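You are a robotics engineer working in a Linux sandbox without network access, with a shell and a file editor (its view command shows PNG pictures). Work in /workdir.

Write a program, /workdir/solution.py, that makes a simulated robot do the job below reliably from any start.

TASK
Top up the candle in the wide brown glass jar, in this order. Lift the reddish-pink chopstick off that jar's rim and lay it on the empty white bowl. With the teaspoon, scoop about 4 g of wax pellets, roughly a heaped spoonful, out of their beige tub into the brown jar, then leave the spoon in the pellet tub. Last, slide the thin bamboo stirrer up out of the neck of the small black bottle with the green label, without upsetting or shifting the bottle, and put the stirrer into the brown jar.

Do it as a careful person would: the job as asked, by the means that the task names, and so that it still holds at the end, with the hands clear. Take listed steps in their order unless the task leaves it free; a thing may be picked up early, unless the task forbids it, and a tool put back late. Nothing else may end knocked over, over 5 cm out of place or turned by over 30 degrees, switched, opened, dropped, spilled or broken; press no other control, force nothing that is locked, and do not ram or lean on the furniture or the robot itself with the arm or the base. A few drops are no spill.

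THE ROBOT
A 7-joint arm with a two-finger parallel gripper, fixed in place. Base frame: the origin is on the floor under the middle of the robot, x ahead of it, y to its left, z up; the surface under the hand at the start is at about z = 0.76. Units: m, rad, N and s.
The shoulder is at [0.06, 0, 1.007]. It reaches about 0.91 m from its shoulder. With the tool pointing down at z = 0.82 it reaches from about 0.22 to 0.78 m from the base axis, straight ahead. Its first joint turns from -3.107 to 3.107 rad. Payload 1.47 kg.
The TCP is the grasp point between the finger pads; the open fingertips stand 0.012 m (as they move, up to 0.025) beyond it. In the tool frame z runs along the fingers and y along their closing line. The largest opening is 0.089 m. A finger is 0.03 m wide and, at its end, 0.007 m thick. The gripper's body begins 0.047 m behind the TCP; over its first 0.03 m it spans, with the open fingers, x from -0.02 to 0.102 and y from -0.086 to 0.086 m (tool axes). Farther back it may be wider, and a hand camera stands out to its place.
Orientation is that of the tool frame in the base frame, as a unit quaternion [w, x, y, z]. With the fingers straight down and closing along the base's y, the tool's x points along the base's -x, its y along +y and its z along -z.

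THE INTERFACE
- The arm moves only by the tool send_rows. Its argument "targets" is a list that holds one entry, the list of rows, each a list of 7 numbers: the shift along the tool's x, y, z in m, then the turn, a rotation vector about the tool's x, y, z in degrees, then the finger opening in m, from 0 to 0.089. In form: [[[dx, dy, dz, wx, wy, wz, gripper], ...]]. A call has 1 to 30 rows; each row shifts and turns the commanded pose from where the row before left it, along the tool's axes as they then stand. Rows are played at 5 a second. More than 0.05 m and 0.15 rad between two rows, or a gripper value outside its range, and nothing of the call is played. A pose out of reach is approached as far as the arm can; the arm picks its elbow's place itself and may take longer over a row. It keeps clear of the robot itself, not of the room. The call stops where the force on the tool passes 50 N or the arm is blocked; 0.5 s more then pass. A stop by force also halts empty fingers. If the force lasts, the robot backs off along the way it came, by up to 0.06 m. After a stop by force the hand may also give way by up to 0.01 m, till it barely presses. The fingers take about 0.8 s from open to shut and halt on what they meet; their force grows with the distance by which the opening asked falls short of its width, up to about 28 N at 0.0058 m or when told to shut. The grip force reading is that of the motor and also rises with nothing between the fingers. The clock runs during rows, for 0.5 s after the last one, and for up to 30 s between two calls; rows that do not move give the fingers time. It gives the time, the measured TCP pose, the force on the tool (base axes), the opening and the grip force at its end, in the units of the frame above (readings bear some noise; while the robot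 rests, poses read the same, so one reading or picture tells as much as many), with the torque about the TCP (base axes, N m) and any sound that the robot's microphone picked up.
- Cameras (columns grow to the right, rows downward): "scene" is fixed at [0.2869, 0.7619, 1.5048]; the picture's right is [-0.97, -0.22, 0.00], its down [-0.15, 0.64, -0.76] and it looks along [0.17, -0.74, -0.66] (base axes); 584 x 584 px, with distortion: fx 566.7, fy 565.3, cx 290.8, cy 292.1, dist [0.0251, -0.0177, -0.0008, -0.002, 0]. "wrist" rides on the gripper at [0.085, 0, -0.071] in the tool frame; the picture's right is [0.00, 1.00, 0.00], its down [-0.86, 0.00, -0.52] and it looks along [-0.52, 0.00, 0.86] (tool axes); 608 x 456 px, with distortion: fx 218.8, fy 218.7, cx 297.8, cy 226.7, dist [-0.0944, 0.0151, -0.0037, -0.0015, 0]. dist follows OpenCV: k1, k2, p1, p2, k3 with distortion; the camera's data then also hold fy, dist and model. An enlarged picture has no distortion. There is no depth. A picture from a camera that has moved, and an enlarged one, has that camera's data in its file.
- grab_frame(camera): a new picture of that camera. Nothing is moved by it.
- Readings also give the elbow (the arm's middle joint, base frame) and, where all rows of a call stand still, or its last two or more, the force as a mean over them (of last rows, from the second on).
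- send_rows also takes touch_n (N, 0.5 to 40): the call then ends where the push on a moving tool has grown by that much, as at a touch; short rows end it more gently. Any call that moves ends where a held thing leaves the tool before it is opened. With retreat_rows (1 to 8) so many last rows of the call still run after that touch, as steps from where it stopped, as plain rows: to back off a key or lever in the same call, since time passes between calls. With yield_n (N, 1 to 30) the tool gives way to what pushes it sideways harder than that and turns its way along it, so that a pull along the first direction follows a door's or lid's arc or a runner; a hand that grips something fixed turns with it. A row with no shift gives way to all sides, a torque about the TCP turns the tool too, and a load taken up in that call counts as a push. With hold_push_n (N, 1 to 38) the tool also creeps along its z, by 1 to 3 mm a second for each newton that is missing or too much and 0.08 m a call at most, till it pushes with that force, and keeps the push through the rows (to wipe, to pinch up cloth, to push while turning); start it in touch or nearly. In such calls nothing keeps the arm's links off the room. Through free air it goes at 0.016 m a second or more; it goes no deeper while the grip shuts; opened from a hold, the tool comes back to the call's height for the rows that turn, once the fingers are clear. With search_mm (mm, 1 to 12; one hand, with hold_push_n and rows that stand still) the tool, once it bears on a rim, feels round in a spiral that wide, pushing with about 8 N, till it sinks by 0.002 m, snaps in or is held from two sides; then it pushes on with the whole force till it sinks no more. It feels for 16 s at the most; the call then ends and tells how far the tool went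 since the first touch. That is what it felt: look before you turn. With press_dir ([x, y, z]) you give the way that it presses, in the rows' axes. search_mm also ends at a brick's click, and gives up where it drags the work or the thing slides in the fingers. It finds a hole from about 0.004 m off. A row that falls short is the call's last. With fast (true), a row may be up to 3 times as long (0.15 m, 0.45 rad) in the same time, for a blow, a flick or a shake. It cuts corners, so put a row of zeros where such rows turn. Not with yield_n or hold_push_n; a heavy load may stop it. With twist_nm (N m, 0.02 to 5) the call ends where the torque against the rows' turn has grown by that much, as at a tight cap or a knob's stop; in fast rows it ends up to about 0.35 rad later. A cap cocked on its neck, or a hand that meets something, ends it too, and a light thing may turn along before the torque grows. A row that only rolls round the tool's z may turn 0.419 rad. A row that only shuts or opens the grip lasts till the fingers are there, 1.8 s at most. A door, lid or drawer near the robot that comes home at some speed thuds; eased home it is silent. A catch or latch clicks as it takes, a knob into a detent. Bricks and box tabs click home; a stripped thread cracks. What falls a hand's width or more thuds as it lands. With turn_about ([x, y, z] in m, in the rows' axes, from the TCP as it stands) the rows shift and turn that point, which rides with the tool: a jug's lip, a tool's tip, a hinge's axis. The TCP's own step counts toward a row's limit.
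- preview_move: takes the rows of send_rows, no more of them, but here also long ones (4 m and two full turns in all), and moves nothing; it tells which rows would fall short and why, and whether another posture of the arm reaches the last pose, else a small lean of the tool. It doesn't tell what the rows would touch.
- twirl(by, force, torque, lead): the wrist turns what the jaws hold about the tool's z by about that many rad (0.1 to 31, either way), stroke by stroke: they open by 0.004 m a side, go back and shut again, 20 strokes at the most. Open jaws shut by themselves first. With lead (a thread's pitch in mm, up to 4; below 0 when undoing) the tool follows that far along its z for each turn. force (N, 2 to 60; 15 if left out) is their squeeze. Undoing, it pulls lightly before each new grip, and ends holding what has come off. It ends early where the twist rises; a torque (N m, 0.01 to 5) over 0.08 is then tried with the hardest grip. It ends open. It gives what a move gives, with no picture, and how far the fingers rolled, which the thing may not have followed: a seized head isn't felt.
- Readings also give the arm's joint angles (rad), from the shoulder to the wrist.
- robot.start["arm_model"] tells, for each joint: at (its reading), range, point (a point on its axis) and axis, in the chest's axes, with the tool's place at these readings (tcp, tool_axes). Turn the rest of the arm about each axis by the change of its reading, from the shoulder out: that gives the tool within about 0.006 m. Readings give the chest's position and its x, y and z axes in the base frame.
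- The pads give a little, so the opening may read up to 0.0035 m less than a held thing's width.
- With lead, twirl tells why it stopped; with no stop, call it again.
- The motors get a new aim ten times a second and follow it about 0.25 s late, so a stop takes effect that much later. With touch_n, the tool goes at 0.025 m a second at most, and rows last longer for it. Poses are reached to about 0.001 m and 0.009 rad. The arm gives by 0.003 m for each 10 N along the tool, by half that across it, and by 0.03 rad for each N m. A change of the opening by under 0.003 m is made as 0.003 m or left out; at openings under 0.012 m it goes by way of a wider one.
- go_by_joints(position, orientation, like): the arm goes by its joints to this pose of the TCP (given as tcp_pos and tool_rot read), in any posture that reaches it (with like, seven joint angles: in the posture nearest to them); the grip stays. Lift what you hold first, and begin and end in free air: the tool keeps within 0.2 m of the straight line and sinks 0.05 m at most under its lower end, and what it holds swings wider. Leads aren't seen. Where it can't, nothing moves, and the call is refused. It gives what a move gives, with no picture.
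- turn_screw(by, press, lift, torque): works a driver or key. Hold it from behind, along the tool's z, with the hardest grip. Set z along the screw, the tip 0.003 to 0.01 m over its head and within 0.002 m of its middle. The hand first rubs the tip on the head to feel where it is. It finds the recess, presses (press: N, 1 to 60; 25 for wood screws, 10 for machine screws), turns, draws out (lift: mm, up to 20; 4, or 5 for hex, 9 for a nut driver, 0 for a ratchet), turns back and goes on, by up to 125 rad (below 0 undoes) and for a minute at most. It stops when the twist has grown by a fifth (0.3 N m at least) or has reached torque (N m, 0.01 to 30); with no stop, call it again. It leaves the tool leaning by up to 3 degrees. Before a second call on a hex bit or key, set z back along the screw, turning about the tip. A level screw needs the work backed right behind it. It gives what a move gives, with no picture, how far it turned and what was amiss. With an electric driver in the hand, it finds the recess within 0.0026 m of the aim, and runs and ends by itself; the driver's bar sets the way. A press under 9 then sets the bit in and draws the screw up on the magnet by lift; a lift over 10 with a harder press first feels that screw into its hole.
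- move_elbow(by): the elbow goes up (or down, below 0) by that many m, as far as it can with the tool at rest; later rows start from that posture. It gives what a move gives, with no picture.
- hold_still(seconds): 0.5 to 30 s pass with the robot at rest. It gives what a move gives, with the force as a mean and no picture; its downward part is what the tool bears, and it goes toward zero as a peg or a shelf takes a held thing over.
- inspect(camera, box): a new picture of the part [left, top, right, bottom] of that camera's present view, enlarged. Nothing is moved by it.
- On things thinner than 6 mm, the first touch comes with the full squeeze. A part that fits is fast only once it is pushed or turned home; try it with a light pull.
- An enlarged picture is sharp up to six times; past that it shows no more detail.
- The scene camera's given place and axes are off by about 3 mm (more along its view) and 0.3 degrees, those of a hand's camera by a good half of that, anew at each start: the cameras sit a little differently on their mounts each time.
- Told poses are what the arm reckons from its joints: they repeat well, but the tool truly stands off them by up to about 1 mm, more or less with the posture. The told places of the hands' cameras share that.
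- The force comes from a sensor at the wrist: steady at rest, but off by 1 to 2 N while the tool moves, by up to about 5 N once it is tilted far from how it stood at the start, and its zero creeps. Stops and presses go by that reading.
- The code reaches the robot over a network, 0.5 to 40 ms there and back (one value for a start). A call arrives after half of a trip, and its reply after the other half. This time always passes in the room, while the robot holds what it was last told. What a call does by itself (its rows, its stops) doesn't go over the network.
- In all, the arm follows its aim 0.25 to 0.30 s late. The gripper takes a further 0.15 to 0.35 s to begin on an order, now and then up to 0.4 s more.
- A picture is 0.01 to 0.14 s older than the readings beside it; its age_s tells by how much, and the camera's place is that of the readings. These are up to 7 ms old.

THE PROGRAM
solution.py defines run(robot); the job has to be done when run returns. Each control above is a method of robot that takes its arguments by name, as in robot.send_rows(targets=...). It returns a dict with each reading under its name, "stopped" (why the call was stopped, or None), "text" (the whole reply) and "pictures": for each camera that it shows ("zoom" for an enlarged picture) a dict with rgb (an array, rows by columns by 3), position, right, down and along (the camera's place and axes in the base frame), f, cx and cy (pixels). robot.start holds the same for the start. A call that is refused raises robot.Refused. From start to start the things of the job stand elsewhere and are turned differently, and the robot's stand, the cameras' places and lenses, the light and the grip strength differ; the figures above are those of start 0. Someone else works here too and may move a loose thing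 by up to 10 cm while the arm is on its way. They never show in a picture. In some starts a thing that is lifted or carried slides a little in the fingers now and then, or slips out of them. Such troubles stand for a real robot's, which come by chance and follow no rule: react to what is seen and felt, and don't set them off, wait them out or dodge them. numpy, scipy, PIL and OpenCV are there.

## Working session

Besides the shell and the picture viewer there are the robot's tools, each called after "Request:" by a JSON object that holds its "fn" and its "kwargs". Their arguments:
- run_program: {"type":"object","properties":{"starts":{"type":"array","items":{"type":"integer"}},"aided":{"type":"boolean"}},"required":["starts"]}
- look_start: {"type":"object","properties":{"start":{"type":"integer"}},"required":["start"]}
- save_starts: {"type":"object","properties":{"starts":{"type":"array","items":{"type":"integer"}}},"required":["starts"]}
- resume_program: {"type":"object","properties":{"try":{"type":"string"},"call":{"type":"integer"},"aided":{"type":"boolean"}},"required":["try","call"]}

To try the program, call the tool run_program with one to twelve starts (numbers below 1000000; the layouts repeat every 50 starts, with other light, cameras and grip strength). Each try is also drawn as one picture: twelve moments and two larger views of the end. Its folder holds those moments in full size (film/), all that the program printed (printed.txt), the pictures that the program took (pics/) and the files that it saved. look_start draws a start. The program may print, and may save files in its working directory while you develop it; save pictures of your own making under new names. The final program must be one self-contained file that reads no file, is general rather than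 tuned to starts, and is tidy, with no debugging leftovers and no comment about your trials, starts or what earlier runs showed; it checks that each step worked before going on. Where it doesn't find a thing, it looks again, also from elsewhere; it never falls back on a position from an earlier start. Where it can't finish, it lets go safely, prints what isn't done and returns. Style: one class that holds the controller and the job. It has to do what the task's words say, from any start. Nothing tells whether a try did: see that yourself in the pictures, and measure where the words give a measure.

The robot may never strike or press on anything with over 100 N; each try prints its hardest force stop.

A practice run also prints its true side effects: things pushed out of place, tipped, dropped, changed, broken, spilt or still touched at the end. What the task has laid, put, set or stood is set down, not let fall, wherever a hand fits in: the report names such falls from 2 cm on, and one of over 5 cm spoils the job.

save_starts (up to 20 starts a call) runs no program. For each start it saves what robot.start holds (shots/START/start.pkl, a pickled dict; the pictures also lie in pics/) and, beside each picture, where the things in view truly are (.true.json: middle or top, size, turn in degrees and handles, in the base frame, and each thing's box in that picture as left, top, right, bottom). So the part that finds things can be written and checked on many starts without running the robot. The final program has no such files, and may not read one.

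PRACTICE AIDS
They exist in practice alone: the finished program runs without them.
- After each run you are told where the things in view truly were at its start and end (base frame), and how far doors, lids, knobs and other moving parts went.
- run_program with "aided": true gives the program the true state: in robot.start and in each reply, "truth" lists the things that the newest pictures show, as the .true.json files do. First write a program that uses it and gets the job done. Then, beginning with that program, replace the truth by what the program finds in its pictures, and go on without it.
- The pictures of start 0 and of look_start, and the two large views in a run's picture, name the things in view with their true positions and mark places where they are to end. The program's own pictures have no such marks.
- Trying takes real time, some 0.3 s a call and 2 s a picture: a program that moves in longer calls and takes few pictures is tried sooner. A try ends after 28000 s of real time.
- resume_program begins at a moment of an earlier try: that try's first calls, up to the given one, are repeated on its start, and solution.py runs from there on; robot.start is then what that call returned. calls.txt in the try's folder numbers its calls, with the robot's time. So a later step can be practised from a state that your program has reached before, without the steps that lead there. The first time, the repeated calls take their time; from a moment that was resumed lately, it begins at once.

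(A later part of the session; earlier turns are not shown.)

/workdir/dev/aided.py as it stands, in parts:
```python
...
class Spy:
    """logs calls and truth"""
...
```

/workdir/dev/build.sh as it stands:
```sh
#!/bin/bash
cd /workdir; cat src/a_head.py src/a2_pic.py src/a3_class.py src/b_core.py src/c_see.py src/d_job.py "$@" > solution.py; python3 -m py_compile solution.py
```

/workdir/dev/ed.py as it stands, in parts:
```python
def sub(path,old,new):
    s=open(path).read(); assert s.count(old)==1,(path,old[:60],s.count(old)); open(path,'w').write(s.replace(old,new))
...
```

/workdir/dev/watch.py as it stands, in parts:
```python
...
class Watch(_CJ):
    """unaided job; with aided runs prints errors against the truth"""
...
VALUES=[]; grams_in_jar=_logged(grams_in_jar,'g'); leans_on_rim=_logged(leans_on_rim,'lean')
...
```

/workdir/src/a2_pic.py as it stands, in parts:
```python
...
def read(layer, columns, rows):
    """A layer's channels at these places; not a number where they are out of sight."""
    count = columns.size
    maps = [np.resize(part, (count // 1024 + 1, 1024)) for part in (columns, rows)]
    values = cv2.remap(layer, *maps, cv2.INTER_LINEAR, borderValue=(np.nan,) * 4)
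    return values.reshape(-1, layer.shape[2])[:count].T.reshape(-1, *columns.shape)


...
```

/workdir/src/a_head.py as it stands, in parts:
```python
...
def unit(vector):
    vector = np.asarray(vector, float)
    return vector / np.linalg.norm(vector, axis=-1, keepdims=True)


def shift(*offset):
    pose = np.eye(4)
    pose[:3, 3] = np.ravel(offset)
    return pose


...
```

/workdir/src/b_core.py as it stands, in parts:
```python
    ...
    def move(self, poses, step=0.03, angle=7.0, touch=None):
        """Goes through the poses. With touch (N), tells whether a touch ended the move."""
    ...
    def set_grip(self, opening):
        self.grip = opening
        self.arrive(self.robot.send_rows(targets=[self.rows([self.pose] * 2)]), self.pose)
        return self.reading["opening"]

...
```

```bash
cd /workdir; cat src/d_job.py; cat dev/watch.py; cat dev/aided.py
```

```text
    # ---------------------------------------------------------------- sticks

    def stick_grasps(self, name, holds, spare=()):
        """Yields those of the holds that the hand can come in to."""
        stick = self.sticks[name]
        for hold in holds:
            grasp = stick @ hold
            ready = grasp @ shift(0, 0, -0.06)
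            room = self.clearance([ready, grasp], self.hand_points(AJAR), (name, "table", *spare))
            lowest = apply(grasp, self.hand_points(AJAR))[:, 2].min()
            if room > 0.006 and lowest > TABLE - 0.0005 and self.reachable([self.raised(ready), ready, grasp]):
                yield hold

    def pick_stick(self, name, hold, way_out):
        """Takes a stick and draws it away by two shifts, the first one slowly."""
        self.set_grip(AJAR)
        grasp = self.sticks[name] @ hold
        if not self.travel(grasp @ shift(0, 0, -0.06), [grasp] + [shift(way) @ grasp for way in way_out]):
            raise RuntimeError(f"no posture reaches the {name}")
        on_table = apply(grasp, self.hand_points(AJAR))[:, 2].min() < TABLE + 0.003
        for distance, step in ((0.025, 0.005), (0.008 * on_table, 0.003)):
            self.confirm_stick(name)
            self.creep([self.sticks[name] @ hold @ shift(0, 0, -distance)], step)
        if on_table:
            self.feel_table(self.sticks[name] @ hold)
        self.take(name, hold)
        grasp = self.pose
        self.move([shift(way_out[0]) @ grasp], 0.004)
        self.move([shift(way_out[1]) @ grasp], 0.015)

    def chopstick_places(self, hold):
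        """Yields ways of laying the chopstick across the bowl, as the tool's poses."""
        bowl = self.vessels["bowl"]
        middle = np.clip(hold[0, 3] - 0.085, 0.088, 0.127)
        rest = shift(*bowl, RIM["bowl"] + STICKS["chopstick"][1])
        options = []
        for azimuth, spin in product(range(0, 360, 15), range(-75, 76, 15)):
            stick = rest @ turn("z", azimuth) @ shift(-middle, 0, 0) @ turn("x", spin)
            pose = stick @ hold
            tilt = gap(pose, hand(heading(pose[:3, 0])))[1]
            if tilt < 50:
                crowding = (np.linalg.norm(pose[:2, 3] - self.shoulder[:2])
                            - np.linalg.norm(pose[:2, 3] - self.vessels["jar"]))
                options.append((tilt + 0.1 * gap(pose, self.pose)[1] + 400 * crowding, len(options), stick))
        for _, _, stick in sorted(options):
            pose, over = stick @ hold, shift(UP * 0.07)
            if (self.clearance([stick], self.shape_of("chopstick"), ("bowl", "chopstick")) > 0.03
                    and self.clearance([over @ pose, pose], self.hand_points(0.018), ("chopstick",)) > 0.004
                    and self.reachable([over @ pose, pose])):
                yield pose

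    def pick_chopstick(self):
        stick = self.sticks["chopstick"]
        spots = (0.178, 0.19, 0.037) if stick[2, 3] > TABLE + 0.02 else (0.178, 0.037, 0.16, 0.055)
        options = sorted(product(spots, (0, 15, -15, 30, -30, 42, -42), (0, 15, 30), (0, 1)),
                         key=lambda o: abs(o[1]) + 1.2 * o[2] + 25 * spots.index(o[0]) + 100 * o[3])
        holds = []
        for spot, spin, lean, away in options:
            depth = np.clip(TABLE + FINGER_TIP - apply(stick, (spot, 0, 0))[2], 0.015, 0.022)
            holds.append(shift(spot, 0, 0) @ turn("x", spin)
                         @ hand(180 * ((spot > 0.1) != away), lean) @ shift(0, 0, -depth))
        for hold in self.stick_grasps("chopstick", holds):
            if next(self.chopstick_places(hold), None) is not None:
                grasp = stick @ hold
                lift = max(0.03, TABLE + 0.15 - stick[2, 3])
                if self.reachable([grasp, shift(UP * lift) @ grasp]):
                    return self.pick_stick("chopstick", hold, [UP * 0.012, UP * lift])
        raise RuntimeError("the chopstick can't be reached")

    def carry(self, options):
        """Takes what is held to the first of these lists of poses that the arm can go through."""
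        for poses in options:
            level = shift(UP * max(0.0, self.pose[2, 3] - poses[0][2, 3])) @ poses[0]
            if self.follow(self.joints(), [level, *poses]) is not None and self.can_move([level, *poses]):
                self.move([level, poses[0]], 0.02, 5.0)
                return poses
            if self.travel(poses[0], poses[1:]):
                return poses
        raise RuntimeError(f"there is no way to take the {self.held} there")

    def lay_chopstick(self):
        for _ in range(5):
            poses = self.carry([shift(UP * 0.07) @ pose, pose] for pose in self.chopstick_places(self.hold))
            if self.has_moved("bowl"):
                continue
            self.creep([shift(UP * 0.015) @ poses[-1]])
            if self.has_moved("bowl"):
                self.move(poses[:1])
                continue
            self.touch_down(shift(UP * -0.001) @ poses[-1], 0.0015, 1.0)
            self.sticks["chopstick"] = self.pose @ inverse(self.hold)
            return self.release()
        raise RuntimeError("the chopstick couldn't be lined up with the bowl")

    def chopstick_on_bowl(self):
        ends = apply(self.sticks["chopstick"], self.shape_of("chopstick")[[0, -1]])
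        bowl = apply(inverse(self.sticks["chopstick"]), (*self.vessels["bowl"], RIM["bowl"]))
        return abs(bowl[1]) < 0.04 and 0.055 < bowl[0] < 0.16 and np.abs(ends[:, 2] - RIM["bowl"]).max() < 0.015

    def move_chopstick(self):
        if not self.held:
            for name in ("tub", "bowl", "jar"):
                self.find(name)
            self.seen.setdefault("chopstick", self.vessels["jar"])
            self.find("chopstick")
            if self.chopstick_on_bowl():
                return
            self.pick_chopstick()
        self.lay_chopstick()
        self.seen["chopstick"] = self.vessels["bowl"]
        self.find("bowl")
        self.find("chopstick")
        if not self.chopstick_on_bowl():
            raise RuntimeError("the chopstick doesn't lie on the bowl")

    # ---------------------------------------------------------------- the spoon

    def reach_spoon(self, spot, leans):
        """Brings the fingertips just over the spoon at a spot along it; returns the hold there."""
        for lean in leans:
            heel = 0.016 * np.sin(np.radians(abs(lean)))
            hold = shift(spot, 0, heel - SPOON_BRIM) @ hand(0, lean) @ shift(0, 0, -FINGER_TIP)
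            grasp = self.spoon @ hold
            ready = shift(UP * 0.07) @ grasp
            if (self.clearance([ready, grasp], self.hand_points(AJAR), ("table",)) > 0.004
                    and self.travel(ready, [grasp])):
                self.confirm_spoon()
                self.creep([shift(UP * 0.014) @ self.spoon @ hold])
                self.confirm_spoon()
                return hold
        raise RuntimeError("the spoon can't be reached")

    def level_spoon(self):
        """Presses the tail flat: a spoon that was moved may rest on one side of its bowl."""
        self.disturbed = False
        self.set_grip(0.0)
        hold = self.reach_spoon(SPOON_TAIL, (0, 5, 10))
        self.move([shift(UP * -0.004) @ self.spoon @ hold], 0.0015, touch=3.0)
        self.move([shift(UP * 0.03) @ self.pose], 0.004)

    def pick_spoon(self):
        self.find("spoon")
        if self.disturbed:
            self.level_spoon()
        self.set_grip(AJAR)
        hold = self.reach_spoon(SPOON_GRIP, (5, 0, 10, 15, -5))
        self.feel_table(self.spoon @ hold)
        self.take("spoon", shift(UP * 0.0005) @ hold)
        grasp = self.pose
        self.move([shift(UP * 0.01) @ grasp], 0.004)
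        self.move([shift(UP * 0.12) @ grasp], 0.02)
        value, change = self.spoon_in_hand()
        if value < 0.36 or gap(np.eye(4), change)[0] > 0.014 or self.reading["opening"] < 0.005:
            self.touch_down(grasp, 0.004, 3.0)
            self.release()
            raise RuntimeError("the spoon doesn't sit right in the fingers")

    def in_tub(self, azimuth, stations):
        """The spoon's poses at stations (forward of the tub's middle, over its rim, pitch)."""
        tub = shift(*self.vessels["tub"], RIM["tub"]) @ turn("z", azimuth)
        return [tub @ shift(ahead, 0, height) @ turn("y", pitch) for ahead, height, pitch in stations]

    def over_jar(self, azimuth, swing, side, rear):
        """The spoon's poses for tipping it out over the jar's middle, clear above the wick."""
        middle = shift(*self.vessels["jar"], TABLE + WICK[-1][1] + 0.019)
        stations = ((0, 0), (0.2, 22), (0.5, 48), (0.8, 72), (1, 92))
        return [middle @ turn("z", azimuth + share * swing) @ turn("y", 50 * share - rear) @ turn("x", side * roll)
                @ shift(-0.005, side * 0.005, 0) for share, roll in stations]

    def holding(self, poses):
        return [pose @ self.hold for pose in poses]

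    def spoon_routes(self):
        """Yields (azimuth in the tub, way of tipping) that suit the arm, the easiest first."""
        outward = self.outward(self.vessels["jar"])
        tips = [(outward - side * off, -side * swing, side, rear)
                for off, swing, side, rear in product((15, 35, 55, 80), (0, 30), (1, -1), (0, 5, 10))]
        options = sorted(product(tips, (0, 25, -25, 50, -50, 80, -80, 110, -110, 140, -140)),
                         key=lambda o: abs(o[1]) + abs(o[0][1]) + 40 * o[0][3]
                         + 1.5 * abs(abs(o[0][0] + o[0][1] - outward) - 55))
        shape, good = self.hand_points(0.008), {}
        for tip, change in options:
            azimuth = tip[0] + change
            pour, scoop = self.holding(self.over_jar(*tip)), self.holding(self.in_tub(azimuth, SCOOP))
            if tip not in good:
                good[tip] = self.clearance(pour, shape) > 0.012 and self.reachable(pour)
            if good[tip] and self.clearance(scoop, shape, ("tub",)) > 0.012 and self.reachable(scoop + pour):
                yield azimuth, tip

    def move_spoon(self, poses, step, angle):
        self.move(self.holding(subdivide([self.pose @ inverse(self.hold)] + poses, step, angle)))

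    def glide(self, goal):
        """Takes the spoon to a pose, starting and stopping softly."""
        start = self.pose @ inverse(self.hold)
        distance, angle = gap(start, goal)
        shares = np.linspace(0, 1, int(np.clip(max(distance / 0.008, angle / 2.5), 6, 30)) + 1)[1:]
        self.move(self.holding([blend(start, goal, s * s * (3 - 2 * s)) for s in shares]), 0.045, 8.4)

    def scoop(self):
        """Fills the spoon; returns the way of tipping it that the arm can reach from here."""
        for _ in range(6):
            for azimuth, tip in self.spoon_routes():
                route = self.from_beside(self.holding(self.in_tub(azimuth, SCOOP) + self.over_jar(*tip)))
                if self.travel(route[0], route[1:]):
                    break
            else:
                raise RuntimeError("there is no way from the tub to the jar")
            if self.has_slid() or self.has_moved("tub"):
                continue
            stations = self.in_tub(azimuth, SCOOP)
            self.move_spoon(stations[:2], 0.012, 5.0)
            self.move_spoon(stations[2:], 0.004, 2.5)
            return tip
        raise RuntimeError("the spoon couldn't be lined up with the tub")

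    def pour(self, tip):
        for _ in range(5):
            stations = self.over_jar(*tip)
            self.glide(stations[0])
            if not self.has_moved("jar"):
                self.poured = True
                self.move_spoon(stations[1:], 0.01, 3.0)
                self.robot.hold_still(seconds=1.0)
                self.move_spoon(stations[-2::-1], 0.02, 7.0)
                return
        raise RuntimeError("the spoon couldn't be lined up with the jar")

    def add_pellets(self):
        if not self.held:
            self.find("jar")
        if self.poured and self.pellets_in_jar():
            return
        if not self.held:
            self.find("tub")
            self.pick_spoon()
        self.pour(self.scoop())
        if not self.pellets_in_jar():
            raise RuntimeError("too few pellets show in the jar")

    def rest_spoon(self):
        now = heading((self.pose @ inverse(self.hold))[:3, 0])
        for _ in range(5):
            routes = (self.from_beside(self.holding(self.in_tub(now + change, REST)))
                      for change in sorted(range(-165, 181, 15), key=abs))
            poses = self.carry(route for route in routes if self.reachable(route)
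                               and self.clearance(route, self.hand_points(0.018), ("tub",)) > 0.01)
            if self.has_slid() or self.has_moved("tub"):
                continue
            self.move(poses[1:3], 0.012, 5.0)
            self.move(poses[3:], 0.003, 2.0, touch=2.0)
            return self.release()
        raise RuntimeError("the spoon couldn't be lined up with the tub")

    def leave_spoon(self):
        if not self.held:
            if self.leans_in("tub"):
                return
            self.pick_spoon()
        self.rest_spoon()
        if not self.leans_in("tub"):
            raise RuntimeError("the spoon doesn't lean in the tub")

    # ---------------------------------------------------------------- the stirrer

    def stirrer_places(self, hold):
        """Yields ways of standing the stirrer in the jar, beside the wick and leaning toward the rim."""
        jar = shift(*self.vessels["jar"], TABLE)
        wish = turn("z", self.outward(self.vessels["jar"])) @ hand(0, 35)
        options = []
        for azimuth, spin in product(range(0, 360, 20), range(0, 360, 20)):
            lean = turn("y", -60) @ turn("x", spin) @ hold
            options.append((gap(turn("z", azimuth) @ lean, wish)[1], azimuth, spin, lean))
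        for (_, azimuth, _, lean), side in product(sorted(options)[:80], (0.018, -0.018)):
            poses = self.from_beside([jar @ turn("z", azimuth) @ shift(ahead, side, height) @ lean
                                      for ahead, height in ((0.0, 0.125), (0.0, 0.08), (-0.024, 0.006))])
            if (self.clearance(poses, self.hand_points(0.018), ("stirrer",)) > 0.007
                    and self.reachable([self.raised(poses[0]), *poses])):
                yield poses

    def pick_stirrer(self):
        """Grips the stirrer a little more upright than it leans, which frees it from the neck."""
        leaning = self.sticks["stirrer"]
        direction = leaning[:3, 0]
        stick = along(leaning[:3, 3], unit(direction + 0.25 * (UP - direction)))
        wish = turn("z", self.outward(stick[:3, 3])) @ hand(0, 35)
        holds = [shift(0.132, 0, 0) @ turn("x", spin) @ hand(0, -lean) @ shift(0, 0, -0.012)
                 for spin, lean in product(range(0, 360, 10), (55, 45, 35, 25))]
        holds = sorted(holds, key=lambda hold: gap(stick @ hold, wish)[1])[:60]
        shown = inverse(leaning) @ stick
        for hold in self.stick_grasps("stirrer", [shown @ hold for hold in holds]):
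            grasp = leaning @ hold
            way_out = [stick[:3, 0] * 0.07, stick[:3, 0] * 0.07 + UP * 0.06]
            if (self.reachable([grasp] + [shift(way) @ grasp for way in way_out])
                    and next(self.stirrer_places(inverse(shown) @ hold), None)):
                self.pick_stick("stirrer", hold, way_out)
                self.hold = inverse(shown) @ hold
                return
        raise RuntimeError("the stirrer can't be reached")

    def pick_fallen_stirrer(self):
        stick = self.sticks["stirrer"]
        for frame in (stick, stick @ shift(STICKS["stirrer"][0], 0, 0) @ turn("z", 180)):
            self.sticks["stirrer"] = frame
            depth = np.clip(TABLE + FINGER_TIP + 0.0015 - apply(frame, (0.13, 0, 0))[2], 0.015, 0.024)
            holds = [shift(0.13, 0, 0) @ turn("x", spin) @ hand(0, -lean) @ shift(0, 0, -depth)
                     for spin, lean in product((0, 20, -20), (25, 15, 5))]
            for hold in self.stick_grasps("stirrer", holds):
                if next(self.stirrer_places(hold), None):
                    return self.pick_stick("stirrer", hold, [UP * 0.012, UP * 0.15])
        raise RuntimeError("the stirrer can't be reached")

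    def put_stirrer(self):
        for _ in range(5):
            poses = self.carry(self.stirrer_places(self.hold))
            if self.has_moved("jar"):
                continue
            self.move(poses[1:2], 0.012)
            self.creep(poses[2:3])
            self.touch_down(poses[3], 0.004, 2.0)
            self.sticks["stirrer"] = self.pose @ inverse(self.hold)
            return self.release()
        raise RuntimeError("the stirrer couldn't be lined up with the jar")

    def move_stirrer(self):
        if not self.held:
            if self.bottle is not None and self.leans_in("jar"):
                return
            self.find("jar")
            self.seen.setdefault("stirrer", self.vessels["jar"])
            self.find("stirrer")
            if self.sticks["stirrer"][2, 0] > 0.9:
                self.pick_stirrer()
            else:
                self.pick_fallen_stirrer()
        self.put_stirrer()
        self.seen["stirrer"] = self.vessels["jar"]
        if not self.leans_in("jar"):
            raise RuntimeError("the stirrer doesn't lean in the jar")

    # ---------------------------------------------------------------- the job

    def back_off(self):
        """Gets clear after a trouble: upward with a thing in the hand, else back along the fingers."""
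        if self.held:
            self.retreat(UP * 0.05, 0.005)
        else:
            self.set_grip(AJAR)
            self.retreat(-0.05 * self.pose[:3, 2], 0.01)

    def attempt(self, task, step):
        """Tries a step a few times; tells whether it worked."""
        for count in range(5):
            try:
                if count:
                    self.back_off()
                step()
                return True
            except (RuntimeError, self.robot.Refused) as trouble:
                print(f"Trying to {task}: {trouble}.")
        return False

    def clear_hand(self):
        if self.held:
            self.lay_down()
        self.rise()

    def run(self):
        steps = [("lay the chopstick on the bowl", self.move_chopstick),
                 ("spoon the pellets into the jar", self.add_pellets),
                 ("leave the spoon in the tub", self.leave_spoon),
                 ("put the stirrer into the jar", self.move_stirrer)]
        while steps and self.attempt(*steps[0]):
            steps.pop(0)
        left = [task for task, _ in steps]
        if not self.attempt("clear the hand", self.clear_hand):
            left.append("clear the hand")
        print("Not done: " + "; ".join(left) + "." if left else "The job is done.")

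_CJ=CandleJob
class Watch(_CJ):
    """unaided job; with aided runs prints errors against the truth"""
    def find(self,name):
        was=self.robot.tag; self.robot.tag='find '+name; n0=self.robot.n; _CJ.find(self,name); self.robot.tag=was
        t=self.robot.truth.get(name); msg=''
        if t:
            c=np.array(t['centre'])
            if name in RINGS: e=self.vessels[name]-c[:2]
            elif name=='spoon': e=apply(self.spoon,(-0.047,0,0))[:2]-c[:2]
            else: e=apply(self.sticks[name],(STICKS[name][0]/2,0,0))-c
            msg=f'err {np.round(e*1000,1)}'
            if np.linalg.norm(e)<0.005 and self.robot.n-n0<=(10 if name in STICKS else 6): return
        if t or self.robot.n-n0>10: print(f'   [{self.robot.n}] find {name} {self.robot.n-n0} calls {msg}')
    def has_moved(self,name):
        self.robot.tag='moved '+name; old=self.vessels[name]; r=_CJ.has_moved(self,name); self.robot.tag=''
        if r: print(f'   [{self.robot.n}] has_moved {name} {np.round((self.vessels[name]-old)*1000)}')
        return r
    def spoon_in_hand(self):
        self.robot.tag='hold spoon'; r=_CJ.spoon_in_hand(self); self.robot.tag=''; return r
    def has_slid(self):
        old=self.hold; r=_CJ.has_slid(self)
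        if r: print(f'   [{self.robot.n}] slid {np.round(gap(old,self.hold),4)}')
        return r
    def confirm_stick(self,name):
        self.robot.tag='confirm '+name; _CJ.confirm_stick(self,name); self.robot.tag=''
    def confirm_spoon(self):
        self.robot.tag='confirm spoon'; _CJ.confirm_spoon(self); self.robot.tag=''
    def leans_in(self,v):
        self.robot.tag='leans '+v; r=_CJ.leans_in(self,v); self.robot.tag=''; return r
    def pellets_in_jar(self):
        self.robot.tag='grams'; r=_CJ.pellets_in_jar(self); self.robot.tag=''; return r
    def level_spoon(self):
        print(f'   [{self.robot.n}] levelling'); _CJ.level_spoon(self)
def _logged(f,label):
    def g(*a):
        r=f(*a); VALUES.append(f'{label}{r:.2f}'); return r
    return g
VALUES=[]; grams_in_jar=_logged(grams_in_jar,'g'); leans_on_rim=_logged(leans_on_rim,'lean')
_hs=held_spoon
def held_spoon(*a):
    r=_hs(*a); VALUES.append(f'h{r[0]:.2f}'); return r
def run(robot):
    spy=Spy(robot); job=Watch(spy); spy.job=job
    job.run(); print(*VALUES,'calls',spy.n,'cpu',round(time.process_time()))

import json, time
NAMES={'amber candle jar':'jar','bamboo stirrer':'stirrer','oil bottle':'bottle','rosewood chopstick':'chopstick','teaspoon':'spoon','wax pellet tub':'tub','weighing bowl':'bowl'}
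class Spy:
    """logs calls and truth"""
    def __init__(s,robot):
        s.r=robot; s.start=robot.start; s.Refused=robot.Refused; s.truth={}; s.log=open('log.jsonl','w'); s.n=0; s.tag=''; s.job=None; s.seen={}; s.was={}; s.note('start',robot.start)
    def note(s,what,rep):
        for t in rep.get('truth') or []:
            if t['name'] in NAMES:
                n=NAMES[t['name']]; old=s.truth.get(n); s.truth[n]=t
                held=s.job.held if s.job else None
                if n==held: s.was[n]=s.n+3
                if old and n!=held and np.linalg.norm(np.subtract(old['centre'],t['centre']))>(0.004 if n in('jar','bowl','tub','bottle') else 0.014) and abs(s.n-s.seen.get(n,-9))<1000 and s.was.get(n,-9)<s.seen.get(n,0):
                    print(f"   [{s.n}] MOVED {n} {old['centre']} {old['yaw']} -> {t['centre']} {t['yaw']} tilt {t['tilt']} tcp {rep.get('tcp_pos')}")
                s.seen[n]=s.n
        pics={k:{a:(b.tolist() if hasattr(b,'tolist') else b) for a,b in p.items() if a!='rgb'} for k,p in (rep.get('pictures') or {}).items()}
        s.log.write(json.dumps(dict(n=s.n,what=what,tag=s.tag,held=s.job.held if s.job else None,truth=s.truth,fresh=[k for k,v in s.seen.items() if v==s.n],pics=pics,**{k:rep.get(k) for k in ('time_s','tcp_pos','tool_rot','opening','stopped','joint angles','contact_force')}))+'\n'); s.log.flush()
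        for k,p in (rep.get('pictures') or {}).items():
            if what!='start': cv2.imwrite(f'v{s.n:03d}_{k}.png',p['rgb'][...,::-1])
    def __getattr__(s,a):
        def f(**kw):
            s.n+=1
            try: rep=getattr(s.r,a)(**kw)
            except s.r.Refused as e:
                raise
            if rep.get('stopped') and 'as was asked' not in rep['stopped']: print(f'   [{s.n}] stopped: {rep["stopped"][:90]}')
            if a=='preview_move' and 'would fall short' in rep: print(f'   [{s.n}] preview: {rep["text"][:200]}')
            s.note(a,rep); s.last=rep; return rep
        return f
```

```bash
cd /workdir; ls runs | tail -12; cat runs/021_start33/printed.txt; python3 - <<'E'
import json
for l in open('runs/021_start33/log.jsonl'):
    d=json.loads(l)
    if 55<=d['n']<=125: print(d['n'],d['what'],d['tag'],d['held'],d['tcp_pos'],d['time_s'],(d['stopped'] or '')[:40])
E
```

```text
020_start30
020_start31
020_start32
021_start29
021_start33
021_start34
021_start35
021_start36
021_start37
021_start38
021_start39
021_start40
   [100] slid [1.6e-03 3.5e+00]
The job is done.
h0.57 h0.67 h0.65 g4.32 h0.62 lean0.75 lean0.88 calls 167 cpu 16
58 preview_move  chopstick None None 
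59 send_rows  chopstick [0.4503, 0.7044, 0.9949] 43.9 
60 send_rows  chopstick [0.5088, 0.7148, 0.9007] 46.6 
61 grab_frame moved bowl chopstick None None 
62 send_rows  chopstick [0.5092, 0.7135, 0.8451] 50.7 
63 grab_frame moved bowl chopstick None None 
64 send_rows  chopstick [0.5093, 0.7147, 0.8312] 53.7 stopped in row 11: the force on the tool
65 send_rows  chopstick [0.5091, 0.7146, 0.8304] 55.0 stopped in row 2: the force on the tool 
66 send_rows  None [0.509, 0.7145, 0.8316] 56.3 
67 hold_still  None [0.509, 0.7145, 0.8316] 57.4 
68 send_rows  None [0.5015, 0.6835, 0.8629] 59.5 
69 send_rows find bowl None [0.5002, 0.6835, 0.9982] 61.2 
70 go_by_joints find bowl None [0.3759, 0.639, 1.0206] 63.9 
71 grab_frame find bowl None None None 
72 go_by_joints find chopstick None [0.3777, 0.6422, 1.0399] 65.1 
73 grab_frame find chopstick None None None 
74 go_by_joints find chopstick None [0.3881, 0.5638, 0.9993] 67.3 
75 grab_frame find chopstick None None None 
76 go_by_joints find jar None [0.2347, 0.5886, 1.0369] 69.3 
77 grab_frame find jar None None None 
78 go_by_joints find tub None [0.3706, 0.2891, 1.0368] 72.0 
79 grab_frame find tub None None None 
80 go_by_joints find spoon None [0.0105, 0.2447, 1.0362] 75.2 
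81 grab_frame find spoon None None None 
82 send_rows  None [0.0115, 0.2444, 1.0365] 78.5 
83 go_by_joints  None [0.0483, 0.3389, 0.996] 81.5 
84 preview_move  None None None 
85 send_rows  None [0.0479, 0.338, 0.8557] 83.1 
86 grab_frame confirm spoon None None None 
87 send_rows  None [0.0499, 0.3401, 0.8009] 86.2 
88 grab_frame confirm spoon None None None 
89 send_rows  None [0.0502, 0.3399, 0.7922] 87.5 
90 send_rows  None [0.0504, 0.3397, 0.7864] 89.2 stopped in row 6: the force on the tool 
91 send_rows  None [0.0504, 0.3397, 0.7864] 90.0 
92 send_rows  None [0.0504, 0.3398, 0.7865] 91.5 
93 send_rows  spoon [0.0503, 0.3392, 0.7962] 92.7 
94 send_rows  spoon [0.0496, 0.3398, 0.9074] 94.5 
95 grab_frame hold spoon spoon None None 
96 send_rows  spoon [0.0498, 0.3402, 0.9977] 95.9 
97 go_by_joints  spoon [0.3953, 0.2386, 0.9967] 99.4 
98 preview_move  spoon None None 
99 send_rows  spoon [0.3946, 0.2386, 0.9248] 100.6 
100 grab_frame hold spoon spoon None None 
101 send_rows  spoon [0.3947, 0.2389, 1.0004] 101.9 
102 go_by_joints  spoon [0.3406, 0.3977, 0.9975] 103.9 
103 preview_move  spoon None None 
104 send_rows  spoon [0.34, 0.3983, 0.9246] 105.8 
105 grab_frame hold spoon spoon None None 
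106 grab_frame moved tub spoon None None 
107 send_rows  spoon [0.3924, 0.3272, 0.9121] 110.4 
108 send_rows  spoon [0.403, 0.3303, 0.8701] 117.0 
109 send_rows  spoon [0.3716, 0.3192, 0.9073] 121.1 
110 send_rows  spoon [0.1976, 0.6444, 0.9088] 127.7 
111 grab_frame moved jar spoon None None 
112 send_rows  spoon [0.2232, 0.6327, 0.9377] 134.6 
113 send_rows  spoon [0.2273, 0.6317, 0.9407] 136.7 
114 hold_still  spoon [0.2271, 0.6318, 0.9407] 138.2 
115 send_rows  spoon [0.1967, 0.6442, 0.9087] 142.6 
116 send_rows grams spoon [0.197, 0.6444, 0.997] 144.1 
117 go_by_joints grams spoon [0.2068, 0.5961, 1.0133] 146.5 
118 grab_frame grams spoon None None 
119 preview_move  spoon None None 
120 send_rows  spoon [0.3303, 0.3037, 0.9245] 151.4 
121 grab_frame hold spoon spoon None None 
122 grab_frame moved tub spoon None None 
123 send_rows  spoon [0.4174, 0.3053, 0.9021] 155.5 
124 send_rows  spoon [0.4211, 0.3215, 0.8615] 159.3 
125 send_rows  None [0.4213, 0.3213, 0.8605] 160.6 
```

```bash
cd /workdir; cat dev/ed.py
```

```text
def sub(path,old,new):
    s=open(path).read(); assert s.count(old)==1,(path,old[:60],s.count(old)); open(path,'w').write(s.replace(old,new))
def cut(path,first,last,new):
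    s=open(path).read(); a=s.index(first); b=s.index(last,a) if last else len(s); open(path,'w').write(s[:a]+new+s[b:])
H,P,B,C,D=['/workdir/src/'+f for f in('a_head.py','a2_pic.py','b_core.py','c_see.py','d_job.py')]
W='/workdir/dev/watch.py'
```

```bash
cd /workdir; python3 - <<'E'
import json
for l in open('runs/021_start33/log.jsonl'):
    d=json.loads(l)
    if d['n']<=58: print(d['n'],d['what'][:6],d['tag'],d['held'],d['tcp_pos'],d['time_s'],(d['stopped'] or '')[:40])
    if d['n']==58: print({k:v['centre'] for k,v in d['truth'].items()})
E
grep -c . runs/02*/calls.txt
```

```text
0 start  None [-0.0111, 0.3575, 1.1873] 0.0 
1 go_by_ find tub None [0.1514, 0.3909, 1.1776] 2.4 
2 grab_f find tub None None None 
3 go_by_ find tub None [0.3715, 0.2859, 1.0369] 4.4 
4 grab_f find tub None None None 
5 go_by_ find bowl None [0.3767, 0.6365, 1.0208] 7.8 
6 grab_f find bowl None None None 
7 go_by_ find jar None [0.2345, 0.5863, 1.0373] 9.9 
8 grab_f find jar None None None 
9 go_by_ find chopstick None [0.2347, 0.5888, 1.0573] 11.9 
10 grab_f find chopstick None None None 
11 go_by_ find chopstick None [0.1943, 0.4618, 0.9997] 14.4 
12 grab_f find chopstick None None None 
13 send_r  None [0.1944, 0.462, 0.9997] 17.4 
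14 go_by_  None [0.1626, 0.6671, 0.9943] 20.3 
15 previe  None None None 
16 send_r  None [0.1624, 0.6668, 0.9176] 21.7 
17 grab_f confirm chopstick None None None 
18 send_r  None [0.1625, 0.6694, 0.8827] 24.0 
19 grab_f confirm chopstick None None None 
20 send_r  None [0.1626, 0.6694, 0.8577] 26.4 
21 send_r  None [0.1625, 0.6689, 0.8575] 28.0 
22 send_r  chopstick [0.1623, 0.6696, 0.8703] 29.4 
23 send_r  chopstick [0.1625, 0.6695, 0.9243] 30.9 
24 send_r  chopstick [0.1604, 0.6544, 0.9958] 33.3 
58 previe  chopstick None None 
{'chopstick': [0.231, 0.638, 0.981], 'bowl': [0.431, 0.747, 0.788], 'spoon': [0.043, 0.336, 0.767], 'tub': [0.427, 0.338, 0.804], 'jar': [0.257, 0.66, 0.817], 'stirrer': [0.035, 0.812, 0.838], 'bottle': [0.029, 0.813, 0.79]}
runs/020_start25/calls.txt:131
runs/020_start26/calls.txt:158
runs/020_start27/calls.txt:130
runs/020_start28/calls.txt:156
runs/020_start29/calls.txt:100
runs/020_start30/calls.txt:127
runs/020_start31/calls.txt:130
runs/020_start32/calls.txt:128
runs/021_start29/calls.txt:135
runs/021_start33/calls.txt:134
runs/021_start34/calls.txt:130
runs/021_start35/calls.txt:127
runs/021_start36/calls.txt:164
runs/021_start37/calls.txt:130
runs/021_start38/calls.txt:130
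runs/021_start39/calls.txt:129
runs/021_start40/calls.txt:130
```

```bash
cd /workdir; grep -l "slipped\|leaves the\|left the" runs/01[5-9]*/printed.txt runs/02*/printed.txt; python3 - <<'E'
import json,glob
for f in sorted(glob.glob('runs/01[5-9]*/log.jsonl')+glob.glob('runs/02*/log.jsonl')):
    prev=None
    for l in open(f):
        d=json.loads(l)
        s=d.get('stopped') or ''
        if s and 'as was asked' not in s: print(f[5:17],d['n'],d.get('held'),prev,d['tcp_pos'],d['opening'],s[:150])
        if d.get('tcp_pos'): prev=d['tcp_pos']
E
```

```text
runs/015_start8/printed.txt
runs/019_start19/printed.txt
runs/019_start24/printed.txt
015_start8/l 16 spoon [0.462, -0.0292, 0.7972] [0.4614, -0.0294, 0.8779] 0.0 stopped in row 5: the held thing left the tool; the commanded pose is now the measured one
019_start19/ 58 spoon [0.3466, 0.0462, 0.7978] [0.3457, 0.0463, 0.9024] 0.0 stopped in row 6: the held thing left the tool; the commanded pose is now the measured one
019_start24/ 58 spoon [0.1209, 0.3799, 0.7968] [0.1214, 0.3796, 0.8771] 0.0 stopped in row 5: the held thing left the tool; the commanded pose is now the measured one
```

```bash
cd /workdir
python3 - <<'E'
exec(open('dev/ed.py').read())
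sub('/workdir/dev/aided.py',"""            except s.r.Refused as e:
                raise""","""            except s.r.Refused as e:
                s.refused=getattr(s,'refused',0)+1
                if s.refused<3: print(f'   [{s.n}] refused {a}: {str(e)[:200]}')
                raise""")
E
cat > dev/inject.py <<'E'

import os
_S=int(os.getcwd().split('start')[-1]) if 'start' in os.getcwd() else 0
class Inject(Watch):
    done=()
    def pick_stick(self,name,hold,way_out):
        if name in self.done: return Watch.pick_stick(self,name,hold,way_out)
        self.done+=(name,)
        if _S%2==0:
            d=unit(way_out[0]); Watch.pick_stick(self,name,hold,[d*0.012,d*0.04])
        else:
            Watch.pick_stick(self,name,hold,way_out)
            if name=='chopstick':
                to=unit(np.r_[self.vessels['bowl']-self.vessels['jar'],0]); self.move([shift(to*0.08)@self.pose])
        print(f'   [{self.robot.n}] INJECT drop {name}')
        self.held=None; self.set_grip(0.02); self.robot.hold_still(seconds=1); self.held=name; self.set_grip(0.0)
def run(robot):
    spy=Spy(robot); job=Inject(spy); spy.job=job
    job.run(); print(*VALUES,'calls',spy.n,'cpu',round(time.process_time()))
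E
dev/build.sh dev/aided.py dev/watch.py dev/inject.py
```

```text
(no output)
```

Request:
{"fn": "run_program", "kwargs": {"starts": [41,42,43,44], "aided": true}}

```text
start 41: the program ran to its end; ended at 439 s after 319 calls; force stops 0; side effects: none; picture: runs/022_start41/film.png
truly, at the start (base frame, m): rosewood chopstick middle [0.662, 0.332, 0.843], turned 123.0 degrees; weighing bowl middle [0.72, 0.115, 0.788], turned -163.0 degrees; teaspoon middle [0.271, 0.437, 0.767], turned 176.0 degrees; wax pellet tub middle [0.434, 0.094, 0.804], turned 107.0 degrees; amber candle jar middle [0.683, 0.32, 0.817], turned -45.0 degrees; bamboo stirrer middle [0.634, 0.585, 0.838], turned 123.0 degrees; oil bottle middle [0.631, 0.59, 0.79], turned -57.0 degrees
truly, at the end (base frame, m): rosewood chopstick middle [0.71, 0.096, 0.82], turned 60.0 degrees; weighing bowl middle [0.72, 0.115, 0.788], turned -163.0 degrees; wax pellet tub middle [0.437, 0.092, 0.804], turned 107.0 degrees; amber candle jar middle [0.683, 0.32, 0.817], turned -45.0 degrees; bamboo stirrer middle [0.71, 0.489, 0.762], turned 113.0 degrees; oil bottle middle [0.631, 0.59, 0.79], turned -57.0 degrees; rose petal middle [0.549, 0.362, 0.763], turned 51.0 degrees; rose petal middle [0.548, 0.341, 0.763], turned 53.0 degrees; rose petal middle [0.575, 0.361, 0.763], turned 56.0 degrees; rose petal middle [0.577, 0.372, 0.763], turned -35.0 degrees; rose petal middle [0.593, 0.379, 0.763], turned -12.0 degrees; rose petal middle [0.646, 0.374, 0.762], turned 52.0 degrees; rose bud middle [0.65, 0.418, 0.766], turned 150.0 degrees; rose bud middle [0.655, 0.408, 0.765], turned -34.0 degrees; rose petal middle [0.554, 0.471, 0.763], turned -57.0 degrees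; rose bud middle [0.655, 0.436, 0.769], turned 84.0 degrees
truly, parts that move: lighter key slides from 0 (shut) to 4 (open) mm: -0 at the start, -0 to -0 on the way, -0 at the end
   [24] INJECT drop chopstick
Trying to lay the chopstick on the bowl: the chopstick slipped out of the fingers.
Trying to lay the chopstick on the bowl: the chopstick can't be reached.
   [102] stopped: the held thing left the tool; the commanded pose is now the measured one
Trying to spoon the pellets into the jar: the spoon slipped out of the fingers.
   [112] levelling
   [157] slid [9.000e-04 4.125e+00]
   [194] INJECT drop stirrer
Trying to put the stirrer into the jar: the stirrer slipped out of the fingers.
   [221] find stirrer 12 calls err [-3.2  3.8  0.5]
Trying to put the stirrer into the jar: the stirrer can't be reached.
   [245] find stirrer 12 calls err [-2.7  2.4  0.5]
Trying to put the stirrer into the jar: the stirrer can't be reached.
   [275] find stirrer 18 calls err [-3.8  5.3  0.5]
Trying to put the stirrer into the jar: the stirrer can't be reached.
   [319] find stirrer 32 calls err [ 1.4 -1.7  0.5]
Trying to put the stirrer into the jar: the stirrer can't be reached.
Not done: put the stirrer into the jar.
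h0.57 h0.58 h0.65 g3.89 h0.66 h0.67 lean0.34 lean0.87 lean0.26 lean0.24 lean0.30 lean0.23 lean0.25 lean0.34 lean0.31 lean0.22 lean0.35 lean0.27 lean0.23 lean0.35 calls 319 cpu 40

start 42: the program ran to its end; ended at 289 s after 193 calls; force stops 0; side effects: none; picture: runs/022_start42/film.png
truly, at the start (base frame, m): rosewood chopstick middle [0.334, 0.652, 0.843], turned 168.0 degrees; weighing bowl middle [0.531, 0.62, 0.788], turned 24.0 degrees; teaspoon middle [-0.024, 0.436, 0.767], turned -26.0 degrees; wax pellet tub middle [0.567, 0.382, 0.804], turned 48.0 degrees; amber candle jar middle [0.357, 0.659, 0.817], turned 0.0 degrees; bamboo stirrer middle [0.135, 0.812, 0.838], turned 168.0 degrees; oil bottle middle [0.129, 0.813, 0.79], turned -12.0 degrees; rose petal middle [0.159, 0.674, 0.763], turned -12.0 degrees; star anise middle [0.14, 0.694, 0.765], turned -12.0 degrees; star anise middle [0.118, 0.708, 0.767], turned 17.0 degrees; star anise middle [0.132, 0.707, 0.765], turned -16.0 degrees; rose candle middle [-0.018, 0.755, 0.801], turned 8.0 degrees; star anise middle [0.157, 0.704, 0.768], turned 31.0 degrees; rose petal middle [0.246, 0.579, 0.763], turned 98.0 degrees; star anise middle [0.141, 0.718, 0.768], turned -9.0 degrees; star anise lid middle [0.136, 0.714, 0.763], turned 0.0 degrees
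truly, at the end (base frame, m): rosewood chopstick middle [0.529, 0.611, 0.82], turned -90.0 degrees; weighing bowl middle [0.531, 0.62, 0.788], turned 23.0 degrees; teaspoon middle [0.568, 0.361, 0.838], turned 98.0 degrees; wax pellet tub middle [0.567, 0.382, 0.804], turned 48.0 degrees; amber candle jar middle [0.357, 0.659, 0.817], turned 0.0 degrees; bamboo stirrer middle [0.358, 0.648, 0.812], turned 25.0 degrees; oil bottle middle [0.129, 0.813, 0.79], turned -12.0 degrees; rose petal middle [0.251, 0.612, 0.763], turned 101.0 degrees; rose petal middle [0.246, 0.579, 0.763], turned 98.0 degrees; rose petal middle [0.245, 0.621, 0.763], turned 10.0 degrees; rose petal middle [0.252, 0.637, 0.763], turned 33.0 degrees; rose petal middle [0.232, 0.594, 0.763], turned 96.0 degrees; rose bud middle [0.275, 0.701, 0.765], turned 11.0 degrees; rose bud middle [0.288, 0.71, 0.765], turned 12.0 degrees; rose bud middle [0.264, 0.706, 0.766], turned -165.0 degrees; dark chopstick middle [0.312, 0.841, 0.851], turned 135.0 degrees
truly, parts that move: lighter key slides from 0 (shut) to 4 (open) mm: -0 at the start, -0 to -0 on the way, -0 at the end
   [12] find chopstick 4 calls err [ 6.5 -1.2 -0.4]
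   [23] INJECT drop chopstick
Trying to lay the chopstick on the bowl: the chopstick slipped out of the fingers.
   [109] slid [2.4e-03 3.5e+00]
   [144] INJECT drop stirrer
Trying to put the stirrer into the jar: the stirrer slipped out of the fingers.
The job is done.
h0.61 h0.56 g3.91 h0.57 h0.60 lean0.85 lean0.20 lean0.26 lean0.18 lean0.96 calls 193 cpu 16

start 43: the program ran to its end; ended at 308 s after 218 calls; force stops 0; side effects: none; picture: runs/022_start43/film.png
truly, at the start (base frame, m): rosewood chopstick middle [0.284, 0.652, 0.843], turned 168.0 degrees; weighing bowl middle [0.466, 0.566, 0.788], turned 109.0 degrees; teaspoon middle [0.333, 0.367, 0.767], turned 57.0 degrees; wax pellet tub middle [0.108, 0.339, 0.804], turned 98.0 degrees; amber candle jar middle [0.307, 0.659, 0.817], turned 0.0 degrees; bamboo stirrer middle [0.085, 0.812, 0.838], turned 168.0 degrees; oil bottle middle [0.079, 0.813, 0.79], turned -12.0 degrees; rose petal middle [0.196, 0.579, 0.763], turned 98.0 degrees; rose petal middle [0.182, 0.594, 0.763], turned 96.0 degrees; rose petal middle [0.201, 0.612, 0.763], turned 101.0 degrees; rose petal middle [0.195, 0.621, 0.763], turned 10.0 degrees; rose petal middle [0.202, 0.637, 0.763], turned 33.0 degrees
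truly, at the end (base frame, m): rosewood chopstick middle [0.471, 0.554, 0.82], turned 105.0 degrees; weighing bowl middle [0.466, 0.566, 0.788], turned 109.0 degrees; teaspoon middle [0.1, 0.317, 0.839], turned 72.0 degrees; wax pellet tub middle [0.11, 0.34, 0.804], turned 98.0 degrees; amber candle jar middle [0.307, 0.659, 0.817], turned 0.0 degrees; bamboo stirrer middle [0.191, 0.743, 0.772], turned 149.0 degrees; oil bottle middle [0.079, 0.813, 0.79], turned -12.0 degrees; rose petal middle [0.182, 0.594, 0.763], turned 96.0 degrees; rose petal middle [0.109, 0.674, 0.763], turned -12.0 degrees; rose petal middle [0.196, 0.579, 0.763], turned 98.0 degrees; star anise middle [0.09, 0.694, 0.765], turned -12.0 degrees; rose petal middle [0.195, 0.621, 0.763], turned 10.0 degrees; rose petal middle [0.201, 0.612, 0.763], turned 101.0 degrees; star anise middle [0.107, 0.704, 0.768], turned 31.0 degrees; star anise middle [0.082, 0.707, 0.765], turned -16.0 degrees; rose petal middle [0.202, 0.637, 0.763], turned 33.0 degrees
truly, parts that move: lighter key slides from 0 (shut) to 4 (open) mm: -0 at the start, -0 to -0 on the way, -0 at the end
   [24] INJECT drop chopstick
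Trying to lay the chopstick on the bowl: the chopstick slipped out of the fingers.
   [143] INJECT drop stirrer
Trying to put the stirrer into the jar: the stirrer slipped out of the fingers.
Trying to put the stirrer into the jar: the stirrer can't be reached.
Trying to put the stirrer into the jar: the stirrer can't be reached.
Trying to put the stirrer into the jar: the stirrer can't be reached.
Trying to put the stirrer into the jar: the stirrer can't be reached.
Not done: put the stirrer into the jar.
h0.63 h0.65 g4.65 h0.64 lean0.29 lean0.76 lean0.25 lean0.30 lean0.23 lean0.25 lean0.30 lean0.29 lean0.25 lean0.31 lean0.28 lean0.27 lean0.26 lean0.28 calls 218 cpu 19

start 44: the program crashed; ended at 240 s after 155 calls; force stops 0; side effects: spoon is still touched; picture: runs/022_start44/film.png
truly, at the start (base frame, m): rosewood chopstick middle [0.602, 0.166, 0.843], turned 77.0 degrees; weighing bowl middle [0.699, -0.037, 0.788], turned -71.0 degrees; teaspoon middle [0.266, 0.232, 0.767], turned 122.0 degrees; wax pellet tub middle [0.304, 0.0, 0.804], turned -131.0 degrees; amber candle jar middle [0.609, 0.143, 0.817], turned -90.0 degrees; bamboo stirrer middle [0.762, 0.364, 0.838], turned 78.0 degrees; oil bottle middle [0.763, 0.37, 0.79], turned -102.0 degrees; rose petal middle [0.587, 0.248, 0.763], turned -57.0 degrees
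truly, at the end (base frame, m): rosewood chopstick middle [0.69, -0.044, 0.82], turned -150.0 degrees; weighing bowl middle [0.699, -0.037, 0.788], turned -71.0 degrees; teaspoon middle [0.286, -0.094, 0.98], turned 19.0 degrees; wax pellet tub middle [0.305, -0.001, 0.804], turned -131.0 degrees; amber candle jar middle [0.609, 0.143, 0.817], turned -90.0 degrees; bamboo stirrer middle [0.762, 0.364, 0.838], turned 78.0 degrees; oil bottle middle [0.763, 0.37, 0.79], turned -102.0 degrees; right table drawer middle [0.442, 0.1, 0.648], slid to 0.0 (shut 0.0, open 0.32)
truly, parts that move: right table drawer slides from 0 (shut) to 320 (open) mm: 0 at the start, 0 to 0 on the way, 0 at the end
   [23] INJECT drop chopstick
Trying to lay the chopstick on the bowl: the chopstick slipped out of the fingers.
Trying to spoon the pellets into the jar: there is no place to look from.
Trying to spoon the pellets into the jar: there is no place to look from.
Trying to spoon the pellets into the jar: there is no place to look from.
   [132] slid [1.100e-03 3.375e+00]
   [153] slid [2.10e-03 5.25e+00]
Traceback (most recent call last):
  File "solution.py", line 1409, in f
    try: rep=getattr(s.r,a)(**kw)
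             ~~~~~~~~~~~~~~^^^^^^
Refused: it found no way there; nothing moved

During handling of the above exception, another exception occurred:

Traceback (most recent call last):
  File "solution.py", line 1482, in run
    job.run(); print(*VALUES,'calls',spy.n,'cpu',round(time.process_time()))
    ~~~~~~~^^
  File "solution.py", line 1380, in run
    while steps and self.attempt(*steps[0]):
                    ~~~~~~~~~~~~^^^^^^^^^^^
  File "solution.py", line 1364, in attempt
    step()
    ~~~~^^
  File "solution.py", line 1267, in leave_spoon
    self.rest_spoon()
    ~~~~~~~~~~~~~~~^^
  File "solution.py", line 1253, in rest_spoon
    poses = self.carry(route for route in routes if self.reachable(route)
  File "solution.py", line 1084, in carry
    if self.travel(poses[0], poses[1:]):
       ~~~~~~~~~~~^^^^^^^^^^^^^^^^^^^^^
  File "solution.py", line 743, in travel
    reading = self.robot.go_by_joints(
  File "solution.py", line 1411, in f
    s.refused=getattr(s,'refused',0)+1
              ~~~~~~~~~~~~~~~~~~~~~~^~
TypeError: unsupported operand type(s) for +: 'function' and 'int'
```

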